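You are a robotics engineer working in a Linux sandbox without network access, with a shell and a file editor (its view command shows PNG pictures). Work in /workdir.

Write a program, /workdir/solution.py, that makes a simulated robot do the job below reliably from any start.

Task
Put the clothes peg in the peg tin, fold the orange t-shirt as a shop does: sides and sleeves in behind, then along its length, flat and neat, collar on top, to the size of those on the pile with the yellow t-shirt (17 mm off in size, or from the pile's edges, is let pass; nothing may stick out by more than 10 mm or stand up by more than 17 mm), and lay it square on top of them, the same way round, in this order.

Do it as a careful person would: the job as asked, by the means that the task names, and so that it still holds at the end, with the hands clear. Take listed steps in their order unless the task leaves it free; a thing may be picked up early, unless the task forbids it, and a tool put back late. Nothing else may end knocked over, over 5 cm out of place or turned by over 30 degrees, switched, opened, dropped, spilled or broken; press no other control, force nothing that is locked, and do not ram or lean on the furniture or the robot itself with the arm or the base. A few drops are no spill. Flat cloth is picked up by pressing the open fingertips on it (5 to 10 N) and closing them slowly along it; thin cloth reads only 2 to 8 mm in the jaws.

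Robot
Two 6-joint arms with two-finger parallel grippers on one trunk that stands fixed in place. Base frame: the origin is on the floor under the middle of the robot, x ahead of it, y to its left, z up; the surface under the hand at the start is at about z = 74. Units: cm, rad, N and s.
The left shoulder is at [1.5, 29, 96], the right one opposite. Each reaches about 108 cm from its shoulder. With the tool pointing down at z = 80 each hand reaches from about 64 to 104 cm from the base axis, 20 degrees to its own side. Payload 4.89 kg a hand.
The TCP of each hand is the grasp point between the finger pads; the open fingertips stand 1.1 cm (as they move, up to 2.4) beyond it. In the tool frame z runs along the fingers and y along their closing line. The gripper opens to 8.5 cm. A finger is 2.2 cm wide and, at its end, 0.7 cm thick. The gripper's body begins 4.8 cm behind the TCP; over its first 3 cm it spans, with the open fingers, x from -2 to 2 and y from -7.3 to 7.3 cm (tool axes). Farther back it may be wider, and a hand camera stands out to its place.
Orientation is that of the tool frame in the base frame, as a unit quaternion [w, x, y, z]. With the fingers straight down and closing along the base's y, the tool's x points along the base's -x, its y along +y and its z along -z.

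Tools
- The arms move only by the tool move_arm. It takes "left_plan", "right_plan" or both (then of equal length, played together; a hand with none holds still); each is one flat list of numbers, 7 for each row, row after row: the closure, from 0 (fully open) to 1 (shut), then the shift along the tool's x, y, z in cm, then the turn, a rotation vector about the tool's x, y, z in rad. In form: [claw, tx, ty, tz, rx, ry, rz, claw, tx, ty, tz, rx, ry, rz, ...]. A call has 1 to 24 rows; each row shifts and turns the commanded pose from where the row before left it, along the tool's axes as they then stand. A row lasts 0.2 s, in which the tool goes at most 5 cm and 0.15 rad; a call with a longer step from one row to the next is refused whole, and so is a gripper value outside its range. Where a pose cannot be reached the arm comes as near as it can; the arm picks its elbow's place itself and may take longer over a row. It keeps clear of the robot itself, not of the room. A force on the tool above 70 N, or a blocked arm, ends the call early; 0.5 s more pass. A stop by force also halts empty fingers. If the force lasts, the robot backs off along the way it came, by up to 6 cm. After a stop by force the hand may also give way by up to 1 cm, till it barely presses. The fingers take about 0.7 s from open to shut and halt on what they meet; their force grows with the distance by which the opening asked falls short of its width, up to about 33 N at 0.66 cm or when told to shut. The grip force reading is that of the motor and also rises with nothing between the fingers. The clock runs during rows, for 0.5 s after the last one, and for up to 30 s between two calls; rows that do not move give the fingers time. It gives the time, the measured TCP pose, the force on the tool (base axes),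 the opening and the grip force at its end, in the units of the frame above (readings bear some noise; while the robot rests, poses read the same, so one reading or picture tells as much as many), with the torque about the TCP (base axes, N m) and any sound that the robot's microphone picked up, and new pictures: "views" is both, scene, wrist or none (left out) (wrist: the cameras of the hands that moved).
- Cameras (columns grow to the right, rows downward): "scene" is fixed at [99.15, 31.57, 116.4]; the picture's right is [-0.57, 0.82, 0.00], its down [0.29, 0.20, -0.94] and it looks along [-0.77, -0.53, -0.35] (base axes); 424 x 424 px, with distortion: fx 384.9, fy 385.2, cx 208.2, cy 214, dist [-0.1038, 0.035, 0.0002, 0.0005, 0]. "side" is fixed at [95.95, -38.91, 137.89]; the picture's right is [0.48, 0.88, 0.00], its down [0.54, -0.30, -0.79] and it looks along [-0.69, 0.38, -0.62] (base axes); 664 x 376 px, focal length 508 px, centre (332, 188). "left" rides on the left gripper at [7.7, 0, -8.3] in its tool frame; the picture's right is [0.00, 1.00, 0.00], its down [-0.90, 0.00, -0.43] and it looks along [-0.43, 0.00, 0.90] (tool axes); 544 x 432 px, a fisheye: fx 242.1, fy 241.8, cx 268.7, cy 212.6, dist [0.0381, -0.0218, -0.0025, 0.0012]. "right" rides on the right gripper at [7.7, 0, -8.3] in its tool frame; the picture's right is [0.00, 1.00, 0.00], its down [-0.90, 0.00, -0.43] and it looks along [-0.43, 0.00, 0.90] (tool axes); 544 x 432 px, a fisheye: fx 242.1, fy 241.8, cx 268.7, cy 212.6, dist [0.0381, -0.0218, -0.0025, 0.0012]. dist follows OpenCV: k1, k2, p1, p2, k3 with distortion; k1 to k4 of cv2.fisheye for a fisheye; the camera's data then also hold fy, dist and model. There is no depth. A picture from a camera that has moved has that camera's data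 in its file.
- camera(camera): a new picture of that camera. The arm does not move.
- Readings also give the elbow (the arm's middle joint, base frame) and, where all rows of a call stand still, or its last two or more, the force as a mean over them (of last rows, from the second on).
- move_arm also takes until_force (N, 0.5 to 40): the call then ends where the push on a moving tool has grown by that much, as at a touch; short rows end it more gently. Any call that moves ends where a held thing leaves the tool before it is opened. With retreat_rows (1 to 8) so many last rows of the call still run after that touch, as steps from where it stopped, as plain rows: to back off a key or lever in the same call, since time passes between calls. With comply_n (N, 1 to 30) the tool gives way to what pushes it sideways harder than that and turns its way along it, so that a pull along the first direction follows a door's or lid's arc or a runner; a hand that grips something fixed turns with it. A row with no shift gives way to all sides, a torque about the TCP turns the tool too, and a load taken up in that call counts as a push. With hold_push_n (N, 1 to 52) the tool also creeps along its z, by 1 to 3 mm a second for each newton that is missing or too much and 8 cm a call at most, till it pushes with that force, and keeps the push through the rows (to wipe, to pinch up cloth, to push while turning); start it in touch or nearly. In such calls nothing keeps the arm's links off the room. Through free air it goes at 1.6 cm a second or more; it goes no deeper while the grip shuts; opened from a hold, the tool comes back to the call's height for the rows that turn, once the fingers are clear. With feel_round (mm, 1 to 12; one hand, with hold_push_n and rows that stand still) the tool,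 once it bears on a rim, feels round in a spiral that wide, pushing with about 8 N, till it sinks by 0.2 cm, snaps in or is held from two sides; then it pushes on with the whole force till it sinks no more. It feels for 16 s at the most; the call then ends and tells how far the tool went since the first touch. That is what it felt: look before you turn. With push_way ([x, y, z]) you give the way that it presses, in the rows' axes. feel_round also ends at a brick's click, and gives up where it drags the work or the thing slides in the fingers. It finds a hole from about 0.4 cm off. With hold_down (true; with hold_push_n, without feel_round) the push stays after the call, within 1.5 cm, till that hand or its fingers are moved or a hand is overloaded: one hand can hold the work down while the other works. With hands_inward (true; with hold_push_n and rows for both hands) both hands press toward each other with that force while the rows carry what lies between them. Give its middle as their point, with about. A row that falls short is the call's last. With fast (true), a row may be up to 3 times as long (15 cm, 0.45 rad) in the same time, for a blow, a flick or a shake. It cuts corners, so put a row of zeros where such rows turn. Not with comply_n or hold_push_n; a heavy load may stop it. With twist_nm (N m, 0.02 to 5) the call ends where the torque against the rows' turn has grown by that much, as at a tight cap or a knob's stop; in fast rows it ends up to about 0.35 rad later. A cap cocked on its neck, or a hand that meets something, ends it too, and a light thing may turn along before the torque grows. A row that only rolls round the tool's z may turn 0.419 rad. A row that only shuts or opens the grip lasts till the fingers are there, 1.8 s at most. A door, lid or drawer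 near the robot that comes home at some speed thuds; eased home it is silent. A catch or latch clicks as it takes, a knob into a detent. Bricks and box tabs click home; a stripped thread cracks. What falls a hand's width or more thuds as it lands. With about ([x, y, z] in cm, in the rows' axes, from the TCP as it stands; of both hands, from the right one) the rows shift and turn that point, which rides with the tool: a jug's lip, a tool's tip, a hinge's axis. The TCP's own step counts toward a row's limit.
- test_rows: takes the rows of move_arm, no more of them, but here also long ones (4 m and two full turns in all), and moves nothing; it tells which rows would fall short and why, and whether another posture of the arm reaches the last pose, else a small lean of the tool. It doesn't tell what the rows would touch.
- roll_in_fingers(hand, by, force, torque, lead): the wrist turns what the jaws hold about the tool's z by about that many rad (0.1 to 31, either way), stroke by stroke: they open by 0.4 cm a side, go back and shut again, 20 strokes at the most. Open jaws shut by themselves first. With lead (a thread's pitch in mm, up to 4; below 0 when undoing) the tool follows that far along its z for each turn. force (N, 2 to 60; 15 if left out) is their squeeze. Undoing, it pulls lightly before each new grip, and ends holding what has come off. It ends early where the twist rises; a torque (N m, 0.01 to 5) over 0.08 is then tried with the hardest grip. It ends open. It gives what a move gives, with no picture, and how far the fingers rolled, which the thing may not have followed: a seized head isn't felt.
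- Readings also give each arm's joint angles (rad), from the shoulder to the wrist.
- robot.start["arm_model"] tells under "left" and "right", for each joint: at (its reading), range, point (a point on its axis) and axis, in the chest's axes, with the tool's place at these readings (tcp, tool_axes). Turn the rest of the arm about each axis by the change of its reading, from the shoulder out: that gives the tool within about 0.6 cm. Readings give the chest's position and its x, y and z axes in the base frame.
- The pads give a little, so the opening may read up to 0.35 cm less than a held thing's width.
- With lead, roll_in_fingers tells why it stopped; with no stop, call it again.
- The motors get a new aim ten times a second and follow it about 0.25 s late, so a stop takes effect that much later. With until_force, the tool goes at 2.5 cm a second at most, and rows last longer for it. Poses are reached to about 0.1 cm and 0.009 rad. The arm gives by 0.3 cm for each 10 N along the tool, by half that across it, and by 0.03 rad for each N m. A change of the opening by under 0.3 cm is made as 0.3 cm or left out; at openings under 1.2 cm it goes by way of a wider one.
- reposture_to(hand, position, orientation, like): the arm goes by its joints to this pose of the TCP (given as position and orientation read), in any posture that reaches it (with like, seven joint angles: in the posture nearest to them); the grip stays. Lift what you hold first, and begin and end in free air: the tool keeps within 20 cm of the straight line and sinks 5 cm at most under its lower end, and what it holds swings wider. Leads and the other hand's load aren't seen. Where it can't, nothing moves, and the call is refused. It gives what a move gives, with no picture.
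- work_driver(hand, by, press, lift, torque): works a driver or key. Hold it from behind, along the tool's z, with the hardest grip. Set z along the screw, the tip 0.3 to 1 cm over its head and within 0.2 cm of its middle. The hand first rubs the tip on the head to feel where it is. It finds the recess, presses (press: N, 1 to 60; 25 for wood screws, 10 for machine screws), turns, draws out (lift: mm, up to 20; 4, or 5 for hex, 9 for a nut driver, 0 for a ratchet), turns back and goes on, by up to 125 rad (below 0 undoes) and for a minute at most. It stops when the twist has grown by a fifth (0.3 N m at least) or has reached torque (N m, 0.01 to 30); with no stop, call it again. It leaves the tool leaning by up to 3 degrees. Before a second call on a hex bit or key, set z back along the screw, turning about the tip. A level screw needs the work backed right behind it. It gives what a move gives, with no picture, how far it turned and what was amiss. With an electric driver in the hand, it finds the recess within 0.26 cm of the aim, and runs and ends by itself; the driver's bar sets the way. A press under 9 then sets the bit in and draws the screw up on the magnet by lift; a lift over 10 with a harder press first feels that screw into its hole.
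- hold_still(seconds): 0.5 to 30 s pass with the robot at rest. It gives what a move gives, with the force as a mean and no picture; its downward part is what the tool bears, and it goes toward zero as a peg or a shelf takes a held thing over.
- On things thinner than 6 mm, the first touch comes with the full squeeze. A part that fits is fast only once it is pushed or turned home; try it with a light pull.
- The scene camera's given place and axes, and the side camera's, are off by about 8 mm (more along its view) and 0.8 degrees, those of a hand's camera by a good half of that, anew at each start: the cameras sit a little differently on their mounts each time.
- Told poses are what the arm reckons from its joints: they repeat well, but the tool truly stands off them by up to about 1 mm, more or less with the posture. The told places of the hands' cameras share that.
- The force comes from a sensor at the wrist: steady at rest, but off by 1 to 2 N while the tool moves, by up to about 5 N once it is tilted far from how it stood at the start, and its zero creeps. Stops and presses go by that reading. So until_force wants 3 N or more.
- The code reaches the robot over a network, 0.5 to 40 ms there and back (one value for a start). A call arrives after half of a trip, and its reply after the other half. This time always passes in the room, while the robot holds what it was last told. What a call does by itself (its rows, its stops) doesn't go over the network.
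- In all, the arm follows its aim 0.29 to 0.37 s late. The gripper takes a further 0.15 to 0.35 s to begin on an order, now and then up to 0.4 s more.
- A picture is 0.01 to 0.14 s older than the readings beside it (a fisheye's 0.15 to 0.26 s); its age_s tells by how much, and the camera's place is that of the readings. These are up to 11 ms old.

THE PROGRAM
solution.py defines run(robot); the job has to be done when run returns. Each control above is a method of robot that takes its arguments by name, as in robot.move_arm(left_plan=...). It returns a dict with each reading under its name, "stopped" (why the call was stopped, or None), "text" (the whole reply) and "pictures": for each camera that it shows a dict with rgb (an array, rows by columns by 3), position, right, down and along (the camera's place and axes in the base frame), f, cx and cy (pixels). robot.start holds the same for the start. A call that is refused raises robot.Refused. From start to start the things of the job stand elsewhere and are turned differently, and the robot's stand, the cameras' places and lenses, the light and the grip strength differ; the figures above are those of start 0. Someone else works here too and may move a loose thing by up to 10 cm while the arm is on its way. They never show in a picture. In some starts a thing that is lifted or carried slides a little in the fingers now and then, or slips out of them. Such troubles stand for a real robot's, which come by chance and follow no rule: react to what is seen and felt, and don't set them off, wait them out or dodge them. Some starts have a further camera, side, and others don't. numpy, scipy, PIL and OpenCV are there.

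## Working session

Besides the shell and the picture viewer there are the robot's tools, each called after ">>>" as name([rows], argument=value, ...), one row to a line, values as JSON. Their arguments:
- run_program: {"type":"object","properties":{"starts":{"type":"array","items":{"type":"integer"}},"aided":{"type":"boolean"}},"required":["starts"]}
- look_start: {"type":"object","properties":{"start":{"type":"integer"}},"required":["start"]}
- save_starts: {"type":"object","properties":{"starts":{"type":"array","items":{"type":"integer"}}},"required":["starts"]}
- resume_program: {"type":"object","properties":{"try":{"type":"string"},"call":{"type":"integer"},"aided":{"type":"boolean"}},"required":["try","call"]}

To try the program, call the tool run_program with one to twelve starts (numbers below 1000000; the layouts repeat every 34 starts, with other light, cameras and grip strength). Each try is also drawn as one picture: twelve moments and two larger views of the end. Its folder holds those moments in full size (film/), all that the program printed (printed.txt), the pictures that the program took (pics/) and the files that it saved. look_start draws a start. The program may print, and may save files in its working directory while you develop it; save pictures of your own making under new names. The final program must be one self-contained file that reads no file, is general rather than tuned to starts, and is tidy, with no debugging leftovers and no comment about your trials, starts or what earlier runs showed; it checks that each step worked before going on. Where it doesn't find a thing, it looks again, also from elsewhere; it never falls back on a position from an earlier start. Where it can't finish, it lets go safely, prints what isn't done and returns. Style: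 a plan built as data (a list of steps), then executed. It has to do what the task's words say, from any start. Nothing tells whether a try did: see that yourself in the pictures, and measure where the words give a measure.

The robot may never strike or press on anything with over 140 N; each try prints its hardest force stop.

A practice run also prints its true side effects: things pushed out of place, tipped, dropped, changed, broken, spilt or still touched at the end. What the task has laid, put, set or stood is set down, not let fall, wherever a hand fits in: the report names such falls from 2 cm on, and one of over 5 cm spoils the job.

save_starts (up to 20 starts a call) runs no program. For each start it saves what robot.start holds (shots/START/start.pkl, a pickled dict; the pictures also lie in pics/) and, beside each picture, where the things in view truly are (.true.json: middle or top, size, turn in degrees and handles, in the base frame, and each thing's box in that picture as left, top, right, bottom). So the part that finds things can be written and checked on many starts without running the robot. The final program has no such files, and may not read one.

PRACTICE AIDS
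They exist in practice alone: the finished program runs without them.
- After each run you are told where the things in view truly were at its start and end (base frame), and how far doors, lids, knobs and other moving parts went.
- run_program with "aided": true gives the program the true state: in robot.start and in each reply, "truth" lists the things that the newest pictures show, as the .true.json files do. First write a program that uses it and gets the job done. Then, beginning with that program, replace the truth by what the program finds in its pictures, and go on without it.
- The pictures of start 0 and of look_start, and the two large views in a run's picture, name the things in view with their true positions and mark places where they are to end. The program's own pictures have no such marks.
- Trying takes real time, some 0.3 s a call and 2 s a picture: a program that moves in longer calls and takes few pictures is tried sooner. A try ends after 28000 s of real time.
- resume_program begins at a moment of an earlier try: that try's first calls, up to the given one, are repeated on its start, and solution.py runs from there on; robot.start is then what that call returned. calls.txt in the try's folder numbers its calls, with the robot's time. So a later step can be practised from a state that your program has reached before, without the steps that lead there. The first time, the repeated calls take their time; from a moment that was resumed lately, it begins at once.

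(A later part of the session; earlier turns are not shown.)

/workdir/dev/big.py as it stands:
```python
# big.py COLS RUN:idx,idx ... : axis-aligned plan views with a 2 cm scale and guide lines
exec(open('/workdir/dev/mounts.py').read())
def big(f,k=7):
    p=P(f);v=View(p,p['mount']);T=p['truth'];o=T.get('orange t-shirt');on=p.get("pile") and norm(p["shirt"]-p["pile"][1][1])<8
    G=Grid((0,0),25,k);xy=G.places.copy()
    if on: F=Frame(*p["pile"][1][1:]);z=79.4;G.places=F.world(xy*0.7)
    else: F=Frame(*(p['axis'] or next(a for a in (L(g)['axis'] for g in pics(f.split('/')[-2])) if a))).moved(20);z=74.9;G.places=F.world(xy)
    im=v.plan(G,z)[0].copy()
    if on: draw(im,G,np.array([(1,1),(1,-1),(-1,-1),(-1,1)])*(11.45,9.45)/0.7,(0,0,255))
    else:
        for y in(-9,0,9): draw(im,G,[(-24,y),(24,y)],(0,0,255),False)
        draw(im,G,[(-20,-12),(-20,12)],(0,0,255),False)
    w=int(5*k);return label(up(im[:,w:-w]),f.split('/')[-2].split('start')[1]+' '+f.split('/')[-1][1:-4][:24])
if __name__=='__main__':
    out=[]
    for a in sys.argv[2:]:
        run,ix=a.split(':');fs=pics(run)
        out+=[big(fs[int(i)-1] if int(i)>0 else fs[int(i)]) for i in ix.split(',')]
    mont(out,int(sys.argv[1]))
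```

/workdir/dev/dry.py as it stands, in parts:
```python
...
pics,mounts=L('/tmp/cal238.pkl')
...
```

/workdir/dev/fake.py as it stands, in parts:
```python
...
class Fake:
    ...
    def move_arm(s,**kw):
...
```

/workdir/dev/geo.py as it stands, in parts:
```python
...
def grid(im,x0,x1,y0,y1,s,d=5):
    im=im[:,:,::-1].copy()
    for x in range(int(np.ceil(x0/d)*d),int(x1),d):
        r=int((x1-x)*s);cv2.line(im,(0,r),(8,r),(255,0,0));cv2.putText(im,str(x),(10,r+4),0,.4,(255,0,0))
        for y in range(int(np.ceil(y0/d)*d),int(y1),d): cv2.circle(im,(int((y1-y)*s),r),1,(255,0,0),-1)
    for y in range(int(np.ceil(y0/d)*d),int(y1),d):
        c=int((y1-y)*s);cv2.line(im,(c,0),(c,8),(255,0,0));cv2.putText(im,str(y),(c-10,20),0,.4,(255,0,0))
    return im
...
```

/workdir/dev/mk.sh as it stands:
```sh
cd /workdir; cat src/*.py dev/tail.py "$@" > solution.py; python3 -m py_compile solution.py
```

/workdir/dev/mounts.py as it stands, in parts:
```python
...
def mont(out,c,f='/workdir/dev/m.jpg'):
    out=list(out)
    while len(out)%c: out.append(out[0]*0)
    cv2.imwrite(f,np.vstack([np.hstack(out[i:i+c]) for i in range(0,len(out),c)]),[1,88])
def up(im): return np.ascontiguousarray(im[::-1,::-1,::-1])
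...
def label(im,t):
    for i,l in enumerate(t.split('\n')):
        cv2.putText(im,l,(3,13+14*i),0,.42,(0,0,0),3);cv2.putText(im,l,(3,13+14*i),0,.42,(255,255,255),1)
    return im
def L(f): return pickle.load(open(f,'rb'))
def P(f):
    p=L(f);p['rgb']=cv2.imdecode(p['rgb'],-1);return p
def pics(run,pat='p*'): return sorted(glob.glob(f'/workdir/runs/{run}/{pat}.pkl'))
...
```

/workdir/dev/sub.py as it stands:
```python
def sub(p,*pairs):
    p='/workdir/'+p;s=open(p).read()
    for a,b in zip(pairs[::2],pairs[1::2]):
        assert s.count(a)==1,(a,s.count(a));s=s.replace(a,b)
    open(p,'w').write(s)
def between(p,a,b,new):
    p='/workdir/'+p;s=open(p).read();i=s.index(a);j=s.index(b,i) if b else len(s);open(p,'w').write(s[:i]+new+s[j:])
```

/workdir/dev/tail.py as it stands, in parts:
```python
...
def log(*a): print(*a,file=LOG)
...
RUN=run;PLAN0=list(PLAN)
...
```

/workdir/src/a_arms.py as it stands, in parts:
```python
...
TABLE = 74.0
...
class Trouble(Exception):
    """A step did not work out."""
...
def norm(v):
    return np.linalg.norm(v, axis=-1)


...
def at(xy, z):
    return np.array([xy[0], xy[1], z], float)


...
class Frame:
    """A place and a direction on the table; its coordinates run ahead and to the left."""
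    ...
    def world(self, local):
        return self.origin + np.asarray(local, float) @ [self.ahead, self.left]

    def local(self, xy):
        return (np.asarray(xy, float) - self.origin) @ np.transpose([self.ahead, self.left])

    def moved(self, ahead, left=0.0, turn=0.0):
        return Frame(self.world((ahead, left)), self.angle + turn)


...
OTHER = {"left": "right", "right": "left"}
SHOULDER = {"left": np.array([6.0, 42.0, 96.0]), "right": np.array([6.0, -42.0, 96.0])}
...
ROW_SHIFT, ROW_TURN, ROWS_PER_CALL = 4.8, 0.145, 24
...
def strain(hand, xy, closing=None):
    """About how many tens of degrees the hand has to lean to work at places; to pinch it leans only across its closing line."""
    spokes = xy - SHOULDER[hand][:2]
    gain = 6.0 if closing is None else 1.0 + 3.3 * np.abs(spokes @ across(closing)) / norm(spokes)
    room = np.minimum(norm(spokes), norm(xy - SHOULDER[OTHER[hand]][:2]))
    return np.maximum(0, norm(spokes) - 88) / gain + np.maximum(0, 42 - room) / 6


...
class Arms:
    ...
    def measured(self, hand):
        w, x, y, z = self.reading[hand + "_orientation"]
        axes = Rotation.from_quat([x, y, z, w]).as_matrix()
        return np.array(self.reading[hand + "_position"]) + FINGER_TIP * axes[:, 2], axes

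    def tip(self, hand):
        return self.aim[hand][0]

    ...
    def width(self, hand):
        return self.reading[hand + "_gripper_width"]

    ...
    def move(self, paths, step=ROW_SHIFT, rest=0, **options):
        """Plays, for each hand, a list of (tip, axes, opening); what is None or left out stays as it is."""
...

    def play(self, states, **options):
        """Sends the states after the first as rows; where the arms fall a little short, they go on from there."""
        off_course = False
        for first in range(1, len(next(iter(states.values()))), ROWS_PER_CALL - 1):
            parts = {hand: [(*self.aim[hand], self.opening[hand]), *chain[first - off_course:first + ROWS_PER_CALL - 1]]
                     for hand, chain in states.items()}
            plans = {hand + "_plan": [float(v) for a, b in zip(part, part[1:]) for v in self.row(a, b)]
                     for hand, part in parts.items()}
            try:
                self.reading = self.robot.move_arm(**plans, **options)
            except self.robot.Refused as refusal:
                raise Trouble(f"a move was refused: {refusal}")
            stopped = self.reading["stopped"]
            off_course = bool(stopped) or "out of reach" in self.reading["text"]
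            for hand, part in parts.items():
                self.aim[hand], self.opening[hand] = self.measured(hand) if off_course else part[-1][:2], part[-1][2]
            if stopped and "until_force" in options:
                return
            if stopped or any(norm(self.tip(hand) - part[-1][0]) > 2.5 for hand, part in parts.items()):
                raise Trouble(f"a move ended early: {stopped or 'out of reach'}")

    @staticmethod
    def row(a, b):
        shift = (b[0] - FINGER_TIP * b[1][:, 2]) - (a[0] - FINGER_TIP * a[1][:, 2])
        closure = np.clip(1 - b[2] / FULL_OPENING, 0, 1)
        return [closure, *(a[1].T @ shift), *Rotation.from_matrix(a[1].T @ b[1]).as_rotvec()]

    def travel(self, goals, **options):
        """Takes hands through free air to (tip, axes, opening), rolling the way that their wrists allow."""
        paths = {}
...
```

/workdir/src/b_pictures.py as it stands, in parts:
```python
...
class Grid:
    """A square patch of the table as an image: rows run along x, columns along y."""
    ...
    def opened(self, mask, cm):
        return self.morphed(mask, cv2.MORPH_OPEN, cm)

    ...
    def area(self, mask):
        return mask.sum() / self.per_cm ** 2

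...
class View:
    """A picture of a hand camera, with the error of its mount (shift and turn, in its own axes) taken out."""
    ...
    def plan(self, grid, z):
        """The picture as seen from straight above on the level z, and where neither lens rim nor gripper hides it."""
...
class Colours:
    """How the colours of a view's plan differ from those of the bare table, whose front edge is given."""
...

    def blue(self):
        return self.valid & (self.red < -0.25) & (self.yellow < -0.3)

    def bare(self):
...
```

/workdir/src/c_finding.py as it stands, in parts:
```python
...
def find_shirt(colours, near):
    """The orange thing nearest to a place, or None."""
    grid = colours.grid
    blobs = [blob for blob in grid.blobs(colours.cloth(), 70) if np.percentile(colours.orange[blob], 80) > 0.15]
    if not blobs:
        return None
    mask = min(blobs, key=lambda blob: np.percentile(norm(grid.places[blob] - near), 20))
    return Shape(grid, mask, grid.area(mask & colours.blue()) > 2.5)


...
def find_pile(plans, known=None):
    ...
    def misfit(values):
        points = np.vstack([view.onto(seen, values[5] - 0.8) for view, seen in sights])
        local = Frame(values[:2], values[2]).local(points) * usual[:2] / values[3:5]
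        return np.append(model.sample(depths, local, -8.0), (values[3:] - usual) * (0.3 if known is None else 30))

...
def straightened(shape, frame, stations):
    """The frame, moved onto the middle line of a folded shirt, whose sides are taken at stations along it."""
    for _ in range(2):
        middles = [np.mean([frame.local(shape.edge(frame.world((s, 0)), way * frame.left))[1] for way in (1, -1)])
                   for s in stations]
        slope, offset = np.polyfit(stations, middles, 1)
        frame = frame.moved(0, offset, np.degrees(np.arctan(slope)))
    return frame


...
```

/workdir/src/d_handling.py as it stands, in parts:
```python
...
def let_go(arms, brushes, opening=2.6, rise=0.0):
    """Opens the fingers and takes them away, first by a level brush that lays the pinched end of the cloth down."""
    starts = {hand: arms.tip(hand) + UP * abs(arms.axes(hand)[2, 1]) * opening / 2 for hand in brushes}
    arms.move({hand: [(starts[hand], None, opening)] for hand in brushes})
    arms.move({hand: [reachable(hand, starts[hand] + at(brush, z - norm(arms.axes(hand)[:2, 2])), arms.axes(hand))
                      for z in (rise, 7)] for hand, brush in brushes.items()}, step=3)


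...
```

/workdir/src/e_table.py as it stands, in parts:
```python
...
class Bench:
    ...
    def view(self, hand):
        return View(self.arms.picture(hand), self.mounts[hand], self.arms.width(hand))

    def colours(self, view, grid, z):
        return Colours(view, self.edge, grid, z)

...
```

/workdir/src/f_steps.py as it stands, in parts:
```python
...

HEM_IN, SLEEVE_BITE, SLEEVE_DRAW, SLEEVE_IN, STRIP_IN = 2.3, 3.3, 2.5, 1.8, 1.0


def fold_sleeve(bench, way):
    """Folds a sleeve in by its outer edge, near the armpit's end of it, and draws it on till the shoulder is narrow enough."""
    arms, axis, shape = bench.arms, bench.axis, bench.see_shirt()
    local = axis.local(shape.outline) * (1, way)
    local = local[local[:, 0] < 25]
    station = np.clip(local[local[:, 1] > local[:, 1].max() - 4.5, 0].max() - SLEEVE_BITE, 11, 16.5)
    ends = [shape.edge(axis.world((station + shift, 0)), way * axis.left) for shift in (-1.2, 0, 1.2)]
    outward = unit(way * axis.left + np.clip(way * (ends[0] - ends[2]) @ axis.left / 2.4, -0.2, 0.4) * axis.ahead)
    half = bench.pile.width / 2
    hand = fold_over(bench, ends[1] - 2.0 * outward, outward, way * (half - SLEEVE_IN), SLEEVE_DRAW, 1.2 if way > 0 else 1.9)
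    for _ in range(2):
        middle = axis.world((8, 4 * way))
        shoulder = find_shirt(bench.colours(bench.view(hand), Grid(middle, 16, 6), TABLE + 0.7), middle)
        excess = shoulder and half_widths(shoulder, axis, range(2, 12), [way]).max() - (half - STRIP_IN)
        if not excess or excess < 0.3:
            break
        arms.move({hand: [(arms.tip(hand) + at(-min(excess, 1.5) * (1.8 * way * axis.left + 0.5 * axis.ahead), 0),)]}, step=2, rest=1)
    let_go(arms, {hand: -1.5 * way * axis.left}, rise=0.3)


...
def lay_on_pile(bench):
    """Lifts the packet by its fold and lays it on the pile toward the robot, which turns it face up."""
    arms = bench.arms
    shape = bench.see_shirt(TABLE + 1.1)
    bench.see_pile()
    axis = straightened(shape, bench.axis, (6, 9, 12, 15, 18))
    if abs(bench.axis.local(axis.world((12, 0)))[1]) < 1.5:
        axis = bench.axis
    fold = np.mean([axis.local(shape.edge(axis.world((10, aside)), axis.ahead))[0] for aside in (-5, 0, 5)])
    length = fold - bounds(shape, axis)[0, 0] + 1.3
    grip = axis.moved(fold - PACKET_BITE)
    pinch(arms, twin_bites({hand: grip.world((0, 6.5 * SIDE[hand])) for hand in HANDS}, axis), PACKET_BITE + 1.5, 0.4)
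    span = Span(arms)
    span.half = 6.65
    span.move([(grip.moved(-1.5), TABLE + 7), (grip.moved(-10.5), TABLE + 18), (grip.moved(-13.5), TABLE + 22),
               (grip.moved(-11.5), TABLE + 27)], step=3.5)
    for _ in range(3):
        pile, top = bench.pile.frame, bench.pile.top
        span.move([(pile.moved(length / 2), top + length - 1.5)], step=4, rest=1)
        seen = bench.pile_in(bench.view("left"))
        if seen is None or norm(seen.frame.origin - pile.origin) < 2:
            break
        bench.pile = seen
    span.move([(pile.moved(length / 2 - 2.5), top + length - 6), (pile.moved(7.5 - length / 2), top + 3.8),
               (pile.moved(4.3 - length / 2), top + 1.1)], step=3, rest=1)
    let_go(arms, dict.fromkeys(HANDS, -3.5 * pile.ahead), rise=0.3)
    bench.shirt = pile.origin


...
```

View /workdir/dev/m.jpg

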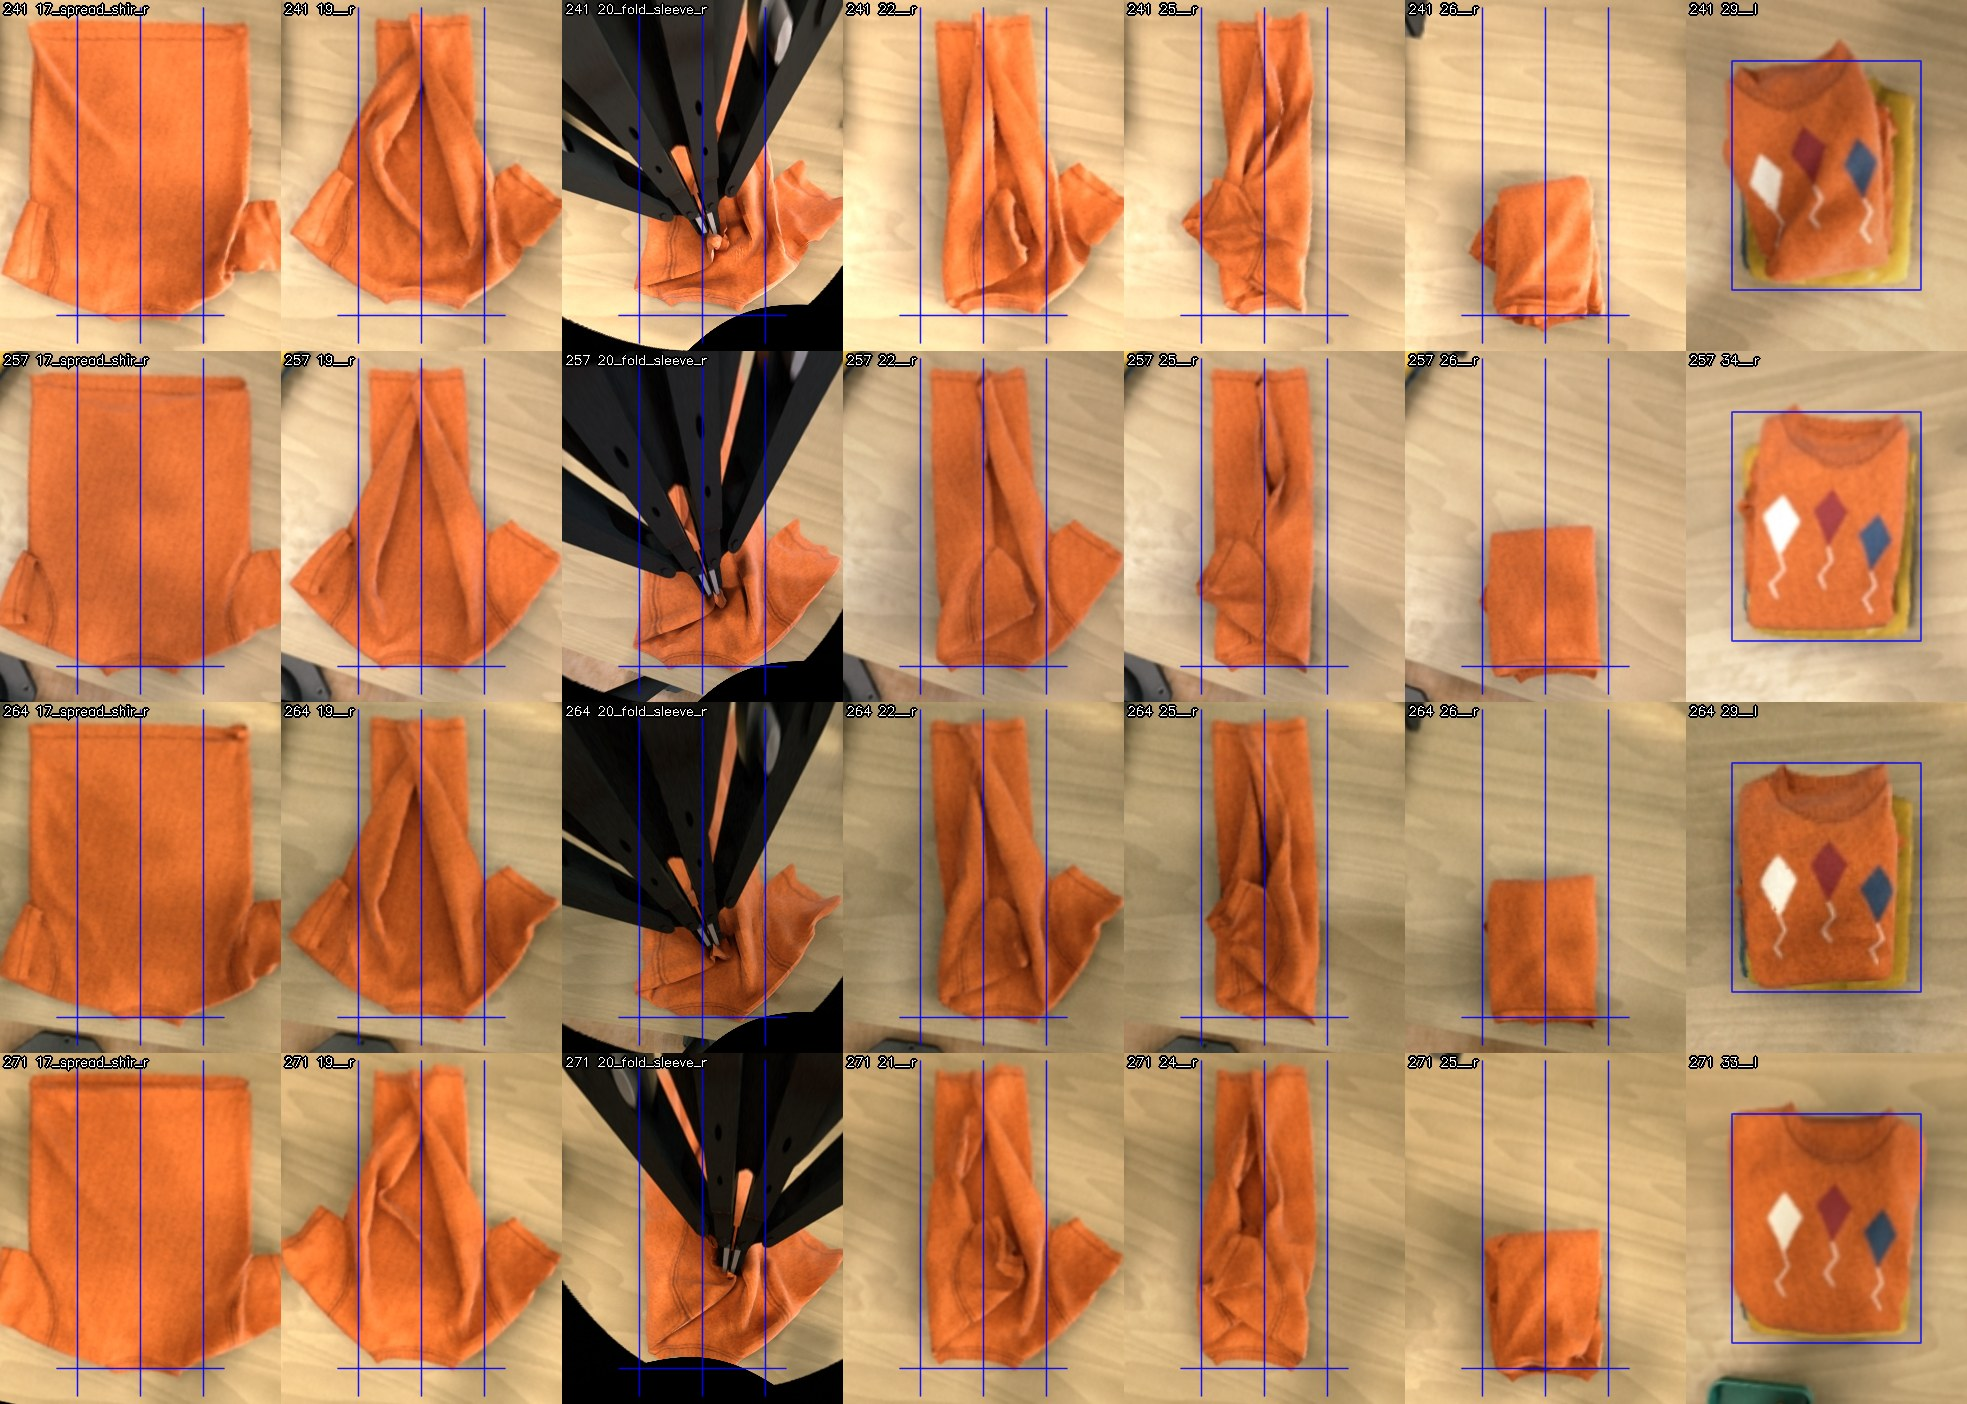

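```bash
cd /workdir; cat > dev/fm.py <<'E'
# fm.py RUN... : free map with things
exec(open('/workdir/dev/mounts.py').read())
out=[]
for run in sys.argv[1:]:
    S=L(sorted(glob.glob(f'/workdir/runs/{run}/state*_2.st'))[0]);G=Grid(S['area'][1],70,2);free=S['free'][1];im=np.zeros(free.shape+(3,),np.float32);n=0
    for f in pics(run)[2:8]:
        p=P(f);v=View(p,S['mounts'][1][f[-5]=='l' and 'left' or 'right']);a,ok=v.plan(G,74);w=(ok/(1+(norm(G.places-v.position[:2])/20)**4))[...,None];im+=a*w;n=n+w
    im=im/(n+1e-9);im[~free]*=(.5,.5,1);out.append(label(up(np.uint8(im)),run))
mont(out,min(4,len(out)))
E
python3 dev/fm.py 039_start268 039_start246 039_start241 039_start264; grep -v ' pic ' runs/039_start268/log.txt | sed -n 2,9p;  tail -30 runs/039_start264/log.txt | grep -v pic | cut -c1-150 | tail -16; cp dev/m.jpg dev/m1.jpg; python3 dev/big.py 4 039_start246:17,19,20 039_start264:28
```

```text
== 0 find the things on the table
[0] 0.0s survey
   calibrated_mounts -> {l:[-0.06, -0.18, 0.27, -0.0, -0.0, -0.0] r:[-0.26, 0.1, -0.36, -0.0, -0.0, 0.0]}
   find_edge -> F([27.6, -4.0],-1.0)
   find_pile -> P(F([62.1, 12.3],-3.8),[21.3, 17.0, 77.7])
   find_tin -> F([37.5, 30.3],90.0)
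   find_peg -> F([34.7, 18.8],-35.0)
== 1 put the peg in the tin
   straightened -> F([52.1, -20.2],11.7)
  [137] 263.3s pinch {l:B([67.1, -11.0],out11) r:B([69.5, -23.8],out11)} 5.00 0.40
     easiest_axes -> {l:yaw-79,lean0 r:yaw101,lean0}
TXT 140 stopped in row 8 (left hand): the force on the tool changed by as much as was asked; the commanded pose now lies on the row's line, as far alo
       l:z74.9 w0.75 r:z74.6 w0.65
   find_pile -> P(F([88.7, 15.5],-1.5),[21.7, 17.9, 77.7])
  [147] 286.4s let_go {l:[-3.49, 0.19] r:[-3.49, 0.19]}
       l:z85.8 w2.6 r:z85.8 w2.55
 see_shirt -> S([88.5, 16.9],312)
 lies_square -> False
[152] 296.0s <lambda>
   half_widths -> [[7.6, 6.5], [8.3, 6.6], [8.6, 6.9], [8.9, 7.3], [8.8, 6.4]]
MEASURE x -11.1..11.4 y -7.6..8.9 size 22.5x16.5 | L [7.6, 8.3, 8.6, 8.9, 8.8] R [6.5, 6.6, 6.9, 7.3, 6.4] back [-11.1, -10.3, -10.0] front [11.2, 11.
  [152] 296.0s relief
RELIEF [81.5, 82.4, 84.0]
1798431740.688978
```

View /workdir/dev/m1.jpg

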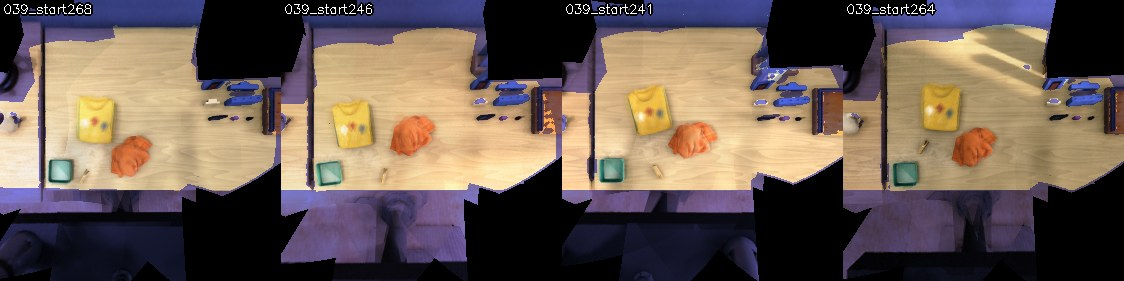

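View /workdir/dev/m.jpg

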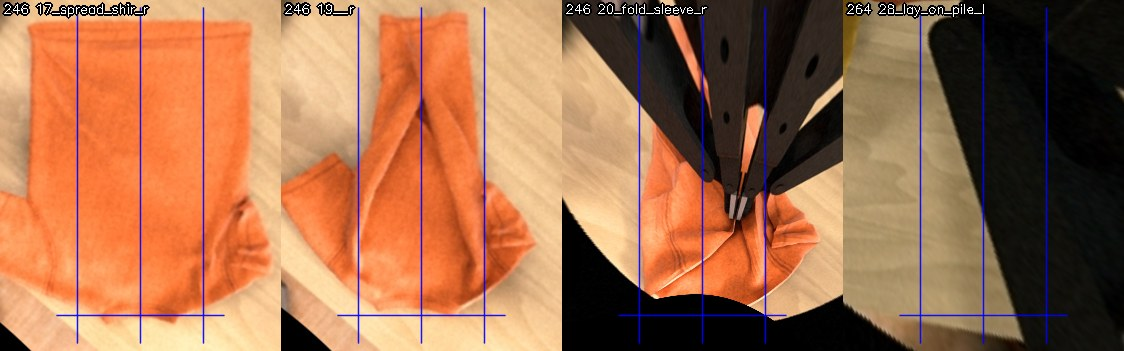

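```bash
cd /workdir; python3 - <<'E'
exec(open('/workdir/dev/mounts.py').read())
for run in sorted(glob.glob('/workdir/runs/03[79]_*'))+sorted(glob.glob('/workdir/runs/030_*')):
    run=run.split('/')[-1];o=[]
    for f in pics(run)[13:36]:
        if not (f.endswith('__l.pkl') or f.endswith('__r.pkl') or f.endswith('shir_r.pkl') or 'end' in f): continue
        p=P(f);v=View(p,p['mount']);c=Colours(v,Frame(*p['edge']),Grid(p['shirt'],40,5),74.4 if 'shir' in f else 77);s=find_shirt(c,p['shirt'])
        if s is None: continue
        ins=s.depths>1.5;ref=np.median(c.orange[ins]);pale=c.grid.opened(ins&c.valid&(c.orange<0.15*ref),0.3)
        o.append(f"{c.grid.area(s.mask&c.blue()):.0f}/{c.grid.area(pale):.0f}")
    print(run[9:],*o)
E
```

```text
205 0/0 0/0 0/0 0/0 0/0 0/0 0/0 0/0 6/16 5/14 6/15
207 0/0 0/0 0/0 0/0 0/0 0/0 0/0 0/0 0/0 0/0 0/0 3/12 0/0 0/0 0/0 0/0
208 0/0 0/0 0/0 0/0 0/0 0/0 0/0 0/0 5/16 5/15 6/16
214 0/0 0/0 0/0 0/0 0/0 0/0 0/0 0/0 4/15 2/18 0/5 0/0 0/0 0/6 0/7
241 0/0 0/0 0/0 0/0 0/0 0/0 0/0 0/0 5/16 8/20 7/21
246 0/0 0/0 0/0 0/0 0/0
257 0/0 0/0 0/0 0/0 0/0 0/0 0/0 0/0 4/18 5/18 7/22 7/21
264 0/0 0/0 0/0 0/0 0/0 0/0 0/0 0/0 0/10 8/20 0/12
268 0/0
271 0/0 0/0 0/0 0/0 0/0 0/0 0/0 0/0 5/17 5/15 7/18 7/19
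114
115
137
142
148
149
171
176
```

```bash
cd /workdir; python3 - <<'E'
exec(open('/workdir/dev/sub.py').read())
sub('src/b_pictures.py','''    def blue(self):
        return self.valid & (self.red < -0.25) & (self.yellow < -0.3)
''','''    def white_or_blue(self):
        return self.valid & (self.red < 0.08) & (self.yellow < -0.08)
''')
sub('src/c_finding.py',"grid.area(mask & colours.blue()) > 2.5","grid.area(grid.opened(mask & colours.white_or_blue(), 0.3)) > 4")
sub('src/a_arms.py','''    room = np.minimum(norm(spokes), norm(xy - SHOULDER[OTHER[hand]][:2]))
    return np.maximum(0, norm(spokes) - 88) / gain + np.maximum(0, 42 - room) / 6
''','''    cramp = np.maximum(0, 42 - norm(spokes)) / 6 + np.maximum(0, 44 - norm(xy - SHOULDER[OTHER[hand]][:2])) / 2.5
    return np.maximum(0, norm(spokes) - 88) / gain + cramp
''')
between('src/a_arms.py',"    def play(self, states","    @staticmethod",'''    def play(self, states, **options):
        """Sends the states after the first as rows; where the arms fall a little short, they go on from there."""
        now = {hand: chain[:ROWS_PER_CALL + 1] for hand, chain in states.items()}
        later = {hand: chain[ROWS_PER_CALL + 1:] for hand, chain in states.items()}
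        plans = {hand + "_plan": [float(v) for a, b in zip(chain, chain[1:]) for v in self.row(a, b)] for hand, chain in now.items()}
        try:
            self.reading = self.robot.move_arm(**plans, **options)
        except self.robot.Refused as refusal:
            raise Trouble(f"a move was refused: {refusal}")
        stopped = self.reading["stopped"]
        off_course = stopped or "out of reach" in self.reading["text"]
        for hand, chain in now.items():
            self.aim[hand], self.opening[hand] = self.measured(hand) if off_course else chain[-1][:2], chain[-1][2]
        if stopped and "until_force" in options:
            return
        if stopped or any(norm(self.tip(hand) - chain[-1][0]) > 5 for hand, chain in now.items()):
            raise Trouble(f"a move ended early: {stopped or 'out of reach'}")
        if any(later.values()):
            self.move(later, **options)

''')
between('src/f_steps.py',"    for _ in range(2):\n        middle = axis.world((8","    let_go(arms, {hand: -1.5 * way",'''    middle = axis.world((8, 4 * way))
    shoulder = find_shirt(bench.colours(bench.view(hand), Grid(middle, 16, 6), TABLE + 1.6), middle)
    excess = shoulder and (way * axis.local(shoulder.outline)[:, 1])[axis.local(shoulder.outline)[:, 0] < 11].max() - (half - STRIP_IN)
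    log("excess", excess)
    if excess and excess > 0.2:
        arms.move({hand: [(arms.tip(hand) - at(min(excess, 0.9) * (1.5 * way * axis.left + 0.6 * axis.ahead), 0),)]}, step=2)
''')
sub('src/f_steps.py',"= 2.3, 3.3, 2.5, 1.8, 1.0","= 1.7, 3.3, 2.5, 1.8, 0.4",
"(pile.moved(7.5 - length / 2), top + 3.8),\n               (pile.moved(4.3 - length / 2), top + 1.1)]","(pile.moved(7.0 - length / 2), top + 3.8),\n               (pile.moved(3.8 - length / 2), top + 1.1)]")
exec(open('/workdir/dev/mounts.py').read())
for run in sorted(glob.glob('/workdir/runs/03[79]_*')):
    run=run.split('/')[-1];o=[]
    for f in pics(run)[13:36]:
        p=P(f)
        if 'fold_sleeve' in f and p['reading'][('left' if f[-5]=='l' else 'right')+'_gripper_width']<1:
            ax=Frame(*p['axis']);way=1 if not any('R' in x or 'L' in x and x is not o[-1] for x in o) and (not o or o[-1][0]!='L' or 'fold_sleeve' in last) and 'sl2' not in o else -1
            v=View(p,p['mount'],0);m=ax.world((8,0));s=find_shirt(Colours(v,Frame(*p['edge']),Grid(m,18,6),75.6),m);l=ax.local(s.outline);l=l[l[:,0]<11];o.append(f"[{l[:,1].max():.1f} {l[:,1].min():.1f}]")
        last=f
        if not (f.endswith('__l.pkl') or f.endswith('__r.pkl') or f.endswith('shir_r.pkl') or 'end' in f): continue
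        v=View(p,p['mount']);c=Colours(v,Frame(*p['edge']),Grid(p['shirt'],40,5),74.4 if 'shir' in f else 77);s=find_shirt(c,p['shirt'])
        if s: o.append(f"{c.grid.area(c.grid.opened(s.mask&c.white_or_blue(),.3)):.0f}")
    print(run[9:],*o)
E
cat > dev/x0.py <<'E'
@guarded
def run(robot):
    global set_down
    set_down=lambda b:0
    play(robot,most=1)
E
python3 dev/dry.py 2>&1 | grep -v '^ ' | tr '\n' ';' | cut -c1-500; sh dev/mk.sh dev/x0.py
```

```text
205 0 0 0 0 0 0 0 0 19 16 17
207 0 0 0 0 0 0 0 0 0 0 0 15 0 0 0 0
208 0 0 0 0 0 0 0 0 19 18 19
214 0 0 0 0 0 0 0 0 18 21 6 0 0 10 10
241 0 0 0 0 0 [8.9 -15.9] [6.2 -16.2] 0 [6.2 -9.3] [7.8 -8.9] 0 0 19 24 25
246 0 0 0 0 0 [8.1 -15.5]
257 0 0 0 0 0 [9.0 -16.5] [7.4 -16.5] 0 [6.9 -8.6] [7.8 -7.6] 0 0 21 20 25 24
264 0 0 0 0 0 [8.8 -15.2] [6.9 -15.7] 0 [6.6 -8.7] [7.3 -7.1] 0 0 12 25 14
268 0
271 0 0 0 0 0 [7.5 -15.6] 0 [7.9 -8.3] [8.7 -7.9] 0 0 19 18 20 22
survey ok None 18.2 17.7;put_peg_in_tin Traceback (most recent call last):;Trouble: the peg is not in the jaws;;stretch_out ok None 70.5 0.9;lay_by_hem ok None 99.1 1.7;spread_shirt ok None 131.6 3.3;fold_side ok None 146.7 0.2;fold_side ok None 162.6 0.2;fold_sleeve ok None 180.6 0.2;fold_sleeve ok None 198.8 0.2;folded_in ok True 201.5 0.0;fold_length ok None 217.4 0.5;has_pile_size ok True 222.2 0.0;lay_on_pile ok None 244.6 1.9;lies_square ok False 250.2 0.0;pat_flat ceback (most recent call
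```

```bash
cd /workdir; sed -i 's/(0.3 if known is None else 30)/(1 if known is None else 30)/' src/c_finding.py; sh dev/mk.sh dev/x0.py
```

```text
(no output)
```

>>> run_program(starts=[280,288,304,302,293,286])

```text
start 280: the program ran to its end; ended at 377 s after 198 calls; force stops 0; side effects: none; picture: runs/040_start280/film.png
truly, at the start (base frame, cm): clothes peg middle [60.2, 3.3, 74.8], turned -14.0 degrees; peg tin top [61.7, 29.8, 74.4], turned -83.0 degrees; orange t-shirt middle [80.0, -10.3, 77.2], its own corners (two of the hem, then the upper outer ends) [[72.0, -10.1, 74.1], [79.3, -9.9, 74.1], [84.1, -20.5, 74.1], [75.1, -2.2, 74.1]], the middle of its top edge [88.2, -13.2, 74.5], 21% lying open; peg tin middle [61.7, 29.8, 76.0], turned -83.0 degrees; mug middle [85.0, 53.0, 80.7], turned -70.0 degrees; folded yellow t-shirt middle [85.2, 18.2, 77.1], turned -82.0 degrees; folded blue t-shirt middle [86.3, 19.2, 75.0], turned -85.0 degrees; miniature television middle [88.5, -46.0, 76.7], turned -86.0 degrees; miniature window shade middle [96.3, -44.0, 75.4], turned -88.0 degrees; kettle switch middle [99.3, 52.3, 79.8], turned to 0.0 degrees (shut 0.0, open 14.0)
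truly, at the end (base frame, cm): clothes peg middle [61.5, 29.7, 75.2], turned -38.0 degrees; peg tin top [61.7, 29.8, 74.4], turned -83.0 degrees; orange t-shirt middle [83.4, 17.5, 79.6], its own corners (two of the hem, then the upper outer ends) [[90.8, 21.4, 79.2], [91.2, 16.0, 78.7], [85.6, 23.7, 79.4], [88.7, 13.6, 80.7]], the middle of its top edge [95.0, 19.2, 78.3], 27% lying open; folded yellow t-shirt middle [85.1, 18.2, 77.1], turned -82.0 degrees; folded blue t-shirt middle [86.3, 19.2, 75.0], turned -85.0 degrees; mug middle [85.0, 53.0, 80.7], turned -70.0 degrees; peg tin middle [61.7, 29.8, 76.0], turned -83.0 degrees; kettle switch middle [99.3, 52.3, 79.8], turned to 0.0 degrees (shut 0.0, open 14.0); kettle lid middle [109.0, 57.5, 97.5], turned to -0.0 degrees (shut 0.0, open 82.0); kettle middle [109.0, 54.7, 87.4], turned -90.0 degrees; kettle base middle [109.0, 57.8, 77.1], turned -90.0 degrees
truly, parts that move: kettle switch turns from 0 (shut) to 14 (open) degrees: 0 at the start, 0 to 0 on the way, 0 at the end; kettle lid turns from 0 (shut) to 82 (open) degrees: -0 at the start, -0 to -0 on the way, -0 at the end
Done.
x -12.0..10.6 y -9.5..9.0 size 22.6x18.5
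relief [80.4, 81.0, 82.5]

start 288: the program ran to its end; ended at 149 s after 70 calls; force stops 0; side effects: child tee is still touched; picture: runs/040_start288/film.png
truly, at the start (base frame, cm): clothes peg middle [61.2, -1.9, 74.8], turned 22.0 degrees; peg tin top [56.3, 14.9, 74.4], turned -102.0 degrees; orange t-shirt middle [70.0, -20.2, 77.2], its own corners (two of the hem, then the upper outer ends) [[62.7, -23.4, 74.1], [69.2, -20.1, 74.1], [78.0, -27.7, 74.1], [62.1, -14.9, 74.1]], the middle of its top edge [78.6, -19.4, 74.5], 20% lying open; peg tin middle [56.3, 14.9, 76.0], turned -102.0 degrees; mug middle [80.0, 38.0, 80.7], turned -70.0 degrees; folded yellow t-shirt middle [87.3, -0.4, 77.1], turned -103.0 degrees; kettle switch middle [94.3, 37.3, 79.8], turned to 0.0 degrees (shut 0.0, open 14.0); folded blue t-shirt middle [88.3, -0.4, 75.0], turned -106.0 degrees; mug middle [80.0, 54.0, 80.7], turned -120.0 degrees
truly, at the end (base frame, cm): clothes peg middle [56.7, 14.5, 75.2], turned -56.0 degrees; peg tin top [56.3, 14.9, 74.4], turned -102.0 degrees; orange t-shirt middle [63.6, -50.1, 96.0], its own corners (two of the hem, then the upper outer ends) [[51.2, -40.9, 117.3], [78.3, -56.9, 118.2], [79.5, -60.9, 84.5], [48.9, -43.7, 83.7]], the middle of its top edge [61.8, -53.0, 76.0], 15% lying open; miniature television middle [83.5, -61.0, 76.7], turned -86.0 degrees; miniature fireplace middle [99.2, -59.0, 81.5], turned -84.0 degrees
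truly, parts that move: kettle switch turns from 0 (shut) to 14 (open) degrees: 0 at the start, 0 to 0 on the way, 0 at the end
Could not spread the shirt face down: a move ended early: out of reach.
Not done: spread the shirt face down; fold the left side in; fold the right side in; fold the left sleeve in; fold the right sleeve in; fold the shirt along its length; lay the shirt square on the pile; pat the shirt flat.

start 304: the program ran to its end; ended at 377 s after 197 calls; force stops 0; side effects: none; picture: runs/040_start304/film.png
truly, at the start (base frame, cm): clothes peg middle [67.9, 12.8, 74.8], turned -9.0 degrees; peg tin top [65.1, 25.2, 74.4], turned -87.0 degrees; orange t-shirt middle [82.3, -13.0, 77.2], its own corners (two of the hem, then the upper outer ends) [[74.5, -11.7, 74.1], [81.7, -12.5, 74.1], [84.9, -23.8, 74.1], [78.7, -4.3, 74.1]], the middle of its top edge [90.0, -17.1, 74.5], 21% lying open; peg tin middle [65.1, 25.2, 76.0], turned -87.0 degrees; miniature television middle [93.5, -51.0, 76.7], turned -86.0 degrees
truly, at the end (base frame, cm): clothes peg middle [65.1, 25.1, 75.2], turned -42.0 degrees; peg tin top [65.1, 25.2, 74.4], turned -87.0 degrees; orange t-shirt middle [86.6, 19.2, 79.7], its own corners (two of the hem, then the upper outer ends) [[94.2, 23.0, 79.5], [94.2, 14.9, 78.3], [89.7, 23.6, 79.0], [92.0, 14.5, 80.6]], the middle of its top edge [98.5, 17.2, 78.3], 26% lying open; folded yellow t-shirt middle [88.2, 18.2, 77.1], turned -98.0 degrees; folded blue t-shirt middle [89.2, 17.8, 75.0], turned -100.0 degrees; mug middle [90.0, 48.0, 80.7], turned -70.0 degrees; kettle switch middle [104.3, 47.3, 79.8], turned to 0.0 degrees (shut 0.0, open 14.0); peg tin middle [65.1, 25.2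, 76.0], turned -87.0 degrees; kettle lid middle [114.0, 52.5, 97.5], turned to -0.0 degrees (shut 0.0, open 82.0); kettle middle [114.0, 49.7, 87.4], turned -90.0 degrees; kettle base middle [114.0, 52.8, 77.1], turned -90.0 degrees; mug middle [90.0, 64.0, 80.7], turned -120.0 degrees
truly, parts that move: kettle switch turns from 0 (shut) to 14 (open) degrees: 0 at the start, 0 to 0 on the way, 0 at the end; kettle lid turns from 0 (shut) to 82 (open) degrees: -0 at the start, -0 to -0 on the way, -0 at the end
Done.
x -12.4..11.3 y -8.5..10.5 size 23.7x18.9
relief [81.1, 82.5, 84.1]

start 302: the program ran to its end; ended at 384 s after 204 calls; force stops 0; side effects: none; picture: runs/040_start302/film.png
truly, at the start (base frame, cm): clothes peg middle [34.6, 19.0, 74.8], turned -33.0 degrees; peg tin top [37.8, 30.5, 74.4], turned -92.0 degrees; orange t-shirt middle [44.6, -3.8, 77.2], its own corners (two of the hem, then the upper outer ends) [[36.8, -5.0, 74.1], [43.9, -3.5, 74.1], [50.5, -13.2, 74.1], [38.4, 3.3, 74.1]], the middle of its top edge [53.2, -5.3, 74.5], 21% lying open; mug middle [60.0, 53.0, 80.7], turned -70.0 degrees; folded yellow t-shirt middle [62.4, 12.7, 77.1], turned -94.0 degrees; peg tin middle [37.8, 30.5, 76.0], turned -92.0 degrees; folded blue t-shirt middle [63.4, 12.6, 75.0], turned -97.0 degrees; kettle switch middle [74.3, 52.3, 79.8], turned to 0.0 degrees (shut 0.0, open 14.0); kettle lid middle [84.1, 57.5, 97.5], turned to -0.0 degrees (shut 0.0, open 82.0); kettle middle [84.0, 54.7, 87.4], turned -90.0 degrees
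truly, at the end (base frame, cm): clothes peg middle [37.9, 30.4, 75.2], turned -46.0 degrees; peg tin top [37.8, 30.5, 74.4], turned -92.0 degrees; orange t-shirt middle [61.4, 13.6, 79.6], its own corners (two of the hem, then the upper outer ends) [[71.3, 16.6, 78.5], [68.3, 8.6, 78.5], [65.1, 19.0, 79.6], [66.2, 8.0, 80.7]], the middle of its top edge [73.0, 12.7, 78.3], 26% lying open; folded yellow t-shirt middle [62.4, 12.7, 77.1], turned -94.0 degrees; folded blue t-shirt middle [63.4, 12.6, 75.0], turned -97.0 degrees; peg tin middle [37.8, 30.5, 76.0], turned -92.0 degrees; kettle switch middle [74.3, 52.3, 79.8], turned to 0.0 degrees (shut 0.0, open 14.0); miniature television middle [63.5, -46.0, 76.7], turned -86.0 degrees; mug middle [60.0, 53.0, 80.7], turned -70.0 degrees; miniature window shade middle [71.3, -44.0, 75.4], turned -88.0 degrees; miniature fireplace middle [79.2, -44.0, 81.5], turned -84.0 degrees; kettle middle [84.0, 54.7, 87.4], turned -90.0 degrees; kettle lid middle [84.1, 57.5, 97.5], turned to -0.0 degrees (shut 0.0, open 82.0)
truly, parts that move: kettle switch turns from 0 (shut) to 14 (open) degrees: 0 at the start, 0 to 0 on the way, 0 at the end; kettle lid turns from 0 (shut) to 82 (open) degrees: -0 at the start, -0 to -0 on the way, -0 at the end
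Done.
x -11.4..11.3 y -7.9..10.2 size 22.7x18.1
relief [80.9, 81.6, 83.4]

start 293: the program ran to its end; ended at 247 s after 131 calls; force stops 0; side effects: none; picture: runs/040_start293/film.png
truly, at the start (base frame, cm): clothes peg middle [45.2, -6.9, 74.8], turned 49.0 degrees; peg tin top [37.3, 9.0, 74.4], turned -85.0 degrees; orange t-shirt middle [45.4, -35.4, 77.2], its own corners (two of the hem, then the upper outer ends) [[38.3, -38.9, 74.1], [44.6, -35.4, 74.1], [53.8, -42.6, 74.1], [37.3, -30.5, 74.1]], the middle of its top edge [54.0, -34.2, 74.5], 21% lying open; folded yellow t-shirt middle [68.1, -7.5, 77.1], turned -98.0 degrees; peg tin middle [37.3, 9.0, 76.0], turned -85.0 degrees; folded blue t-shirt middle [69.1, -7.8, 75.0], turned -100.0 degrees; miniature television middle [63.5, -66.0, 76.7], turned -86.0 degrees; mug middle [60.0, 33.0, 80.7], turned -70.0 degrees; miniature fireplace middle [79.2, -64.0, 81.5], turned -84.0 degrees; miniature window shade middle [71.3, -64.0, 75.4], turned -88.0 degrees; kettle switch middle [74.3, 32.3, 79.8], turned to 0.0 degrees (shut 0.0, open 14.0); kettle lid middle [84.1, 37.5, 97.5], turned to -0.0 degrees (shut 0.0, open 82.0)
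truly, at the end (base frame, cm): clothes peg middle [37.8, 8.5, 75.2], turned -40.0 degrees; peg tin top [37.3, 9.0, 74.4], turned -85.0 degrees; orange t-shirt middle [70.0, -39.7, 75.0], its own corners (two of the hem, then the upper outer ends) [[90.5, -32.2, 76.6], [91.3, -34.3, 76.2], [58.5, -38.5, 77.3], [59.4, -43.8, 74.5]], the middle of its top edge [51.1, -46.2, 74.2], 47% lying open; mug middle [60.0, 33.0, 80.7], turned -70.0 degrees; kettle lid middle [84.1, 37.5, 97.5], turned to -0.0 degrees (shut 0.0, open 82.0); kettle switch middle [74.3, 32.3, 79.8], turned to 0.0 degrees (shut 0.0, open 14.0); kettle middle [84.0, 34.7, 87.4], turned -90.0 degrees; folded yellow t-shirt middle [68.1, -7.5, 77.1], turned -98.0 degrees; peg tin middle [37.3, 9.0, 76.0], turned -85.0 degrees; folded blue t-shirt middle [69.1, -7.8, 75.0], turned -100.0 degrees; miniature fireplace middle [79.2, -64.0, 81.5], turned -84.0 degrees; mug middle [60.0, 49.0, 80.7], turned -120.0 degrees; kettle base middle [84.0, 37.8, 77.1], turned -90.0 degrees
truly, parts that move: kettle switch turns from 0 (shut) to 14 (open) degrees: 0 at the start, 0 to 0 on the way, 0 at the end; kettle lid turns from 0 (shut) to 82 (open) degrees: -0 at the start, -0 to -0 on the way, -0 at the end
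Could not fold the shirt along its length: the left hand cannot pinch at [ 88. -28.].
Not done: spread the shirt face down; fold the left side in; fold the right side in; fold the left sleeve in; fold the right sleeve in; fold the shirt along its length; lay the shirt square on the pile; pat the shirt flat.

start 286: the program ran to its end; ended at 380 s after 201 calls; force stops 0; side effects: none; picture: runs/040_start286/film.png
truly, at the start (base frame, cm): clothes peg middle [55.6, 8.0, 74.8], turned 27.0 degrees; peg tin top [52.4, 19.5, 74.4], turned -85.0 degrees; orange t-shirt middle [66.3, -24.8, 77.2], its own corners (two of the hem, then the upper outer ends) [[58.8, -22.2, 74.1], [65.9, -24.2, 74.1], [67.2, -35.8, 74.1], [64.2, -15.6, 74.1]], the middle of its top edge [73.2, -30.1, 74.5], 21% lying open; peg tin middle [52.4, 19.5, 76.0], turned -85.0 degrees; miniature television middle [78.5, -56.0, 76.7], turned -86.0 degrees; folded yellow t-shirt middle [78.2, 6.4, 77.1], turned -79.0 degrees; folded blue t-shirt middle [79.2, 7.6, 75.0], turned -82.0 degrees; miniature window shade middle [86.3, -54.0, 75.4], turned -88.0 degrees; mug middle [75.0, 43.0, 80.7], turned -70.0 degrees; miniature fireplace middle [94.2, -54.0, 81.5], turned -84.0 degrees; miniature canvas middle [78.5, -65.5, 75.3], turned -90.0 degrees
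truly, at the end (base frame, cm): clothes peg middle [52.6, 19.3, 75.2], turned -40.0 degrees; peg tin top [52.4, 19.5, 74.4], turned -85.0 degrees; orange t-shirt middle [77.6, 5.7, 79.5], its own corners (two of the hem, then the upper outer ends) [[84.6, 11.8, 79.5], [85.7, 1.2, 78.3], [80.6, 10.8, 79.1], [82.1, 1.7, 80.5]], the middle of its top edge [88.0, 9.0, 78.6], 26% lying open; folded yellow t-shirt middle [78.1, 6.4, 77.1], turned -79.0 degrees; folded blue t-shirt middle [79.2, 7.6, 75.0], turned -82.0 degrees; kettle switch middle [89.3, 42.3, 79.8], turned to 0.0 degrees (shut 0.0, open 14.0); mug middle [75.0, 43.0, 80.7], turned -70.0 degrees; peg tin middle [52.4, 19.5, 76.0], turned -85.0 degrees; kettle lid middle [99.0, 47.5, 97.5], turned to -0.0 degrees (shut 0.0, open 82.0); kettle middle [99.0, 44.7, 87.4], turned -90.0 degrees; miniature television middle [78.5, -56.0, 76.7], turned -86.0 degrees; kettle base middle [99.0, 47.8, 77.1], turned -90.0 degrees
truly, parts that move: kettle switch turns from 0 (shut) to 14 (open) degrees: 0 at the start, 0 to 0 on the way, 0 at the end; kettle lid turns from 0 (shut) to 82 (open) degrees: -0 at the start, -0 to -0 on the way, -0 at the end
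Done.
x -11.3..11.2 y -10.2..9.0 size 22.5x19.2
relief [80.9, 81.6, 83.0]
```

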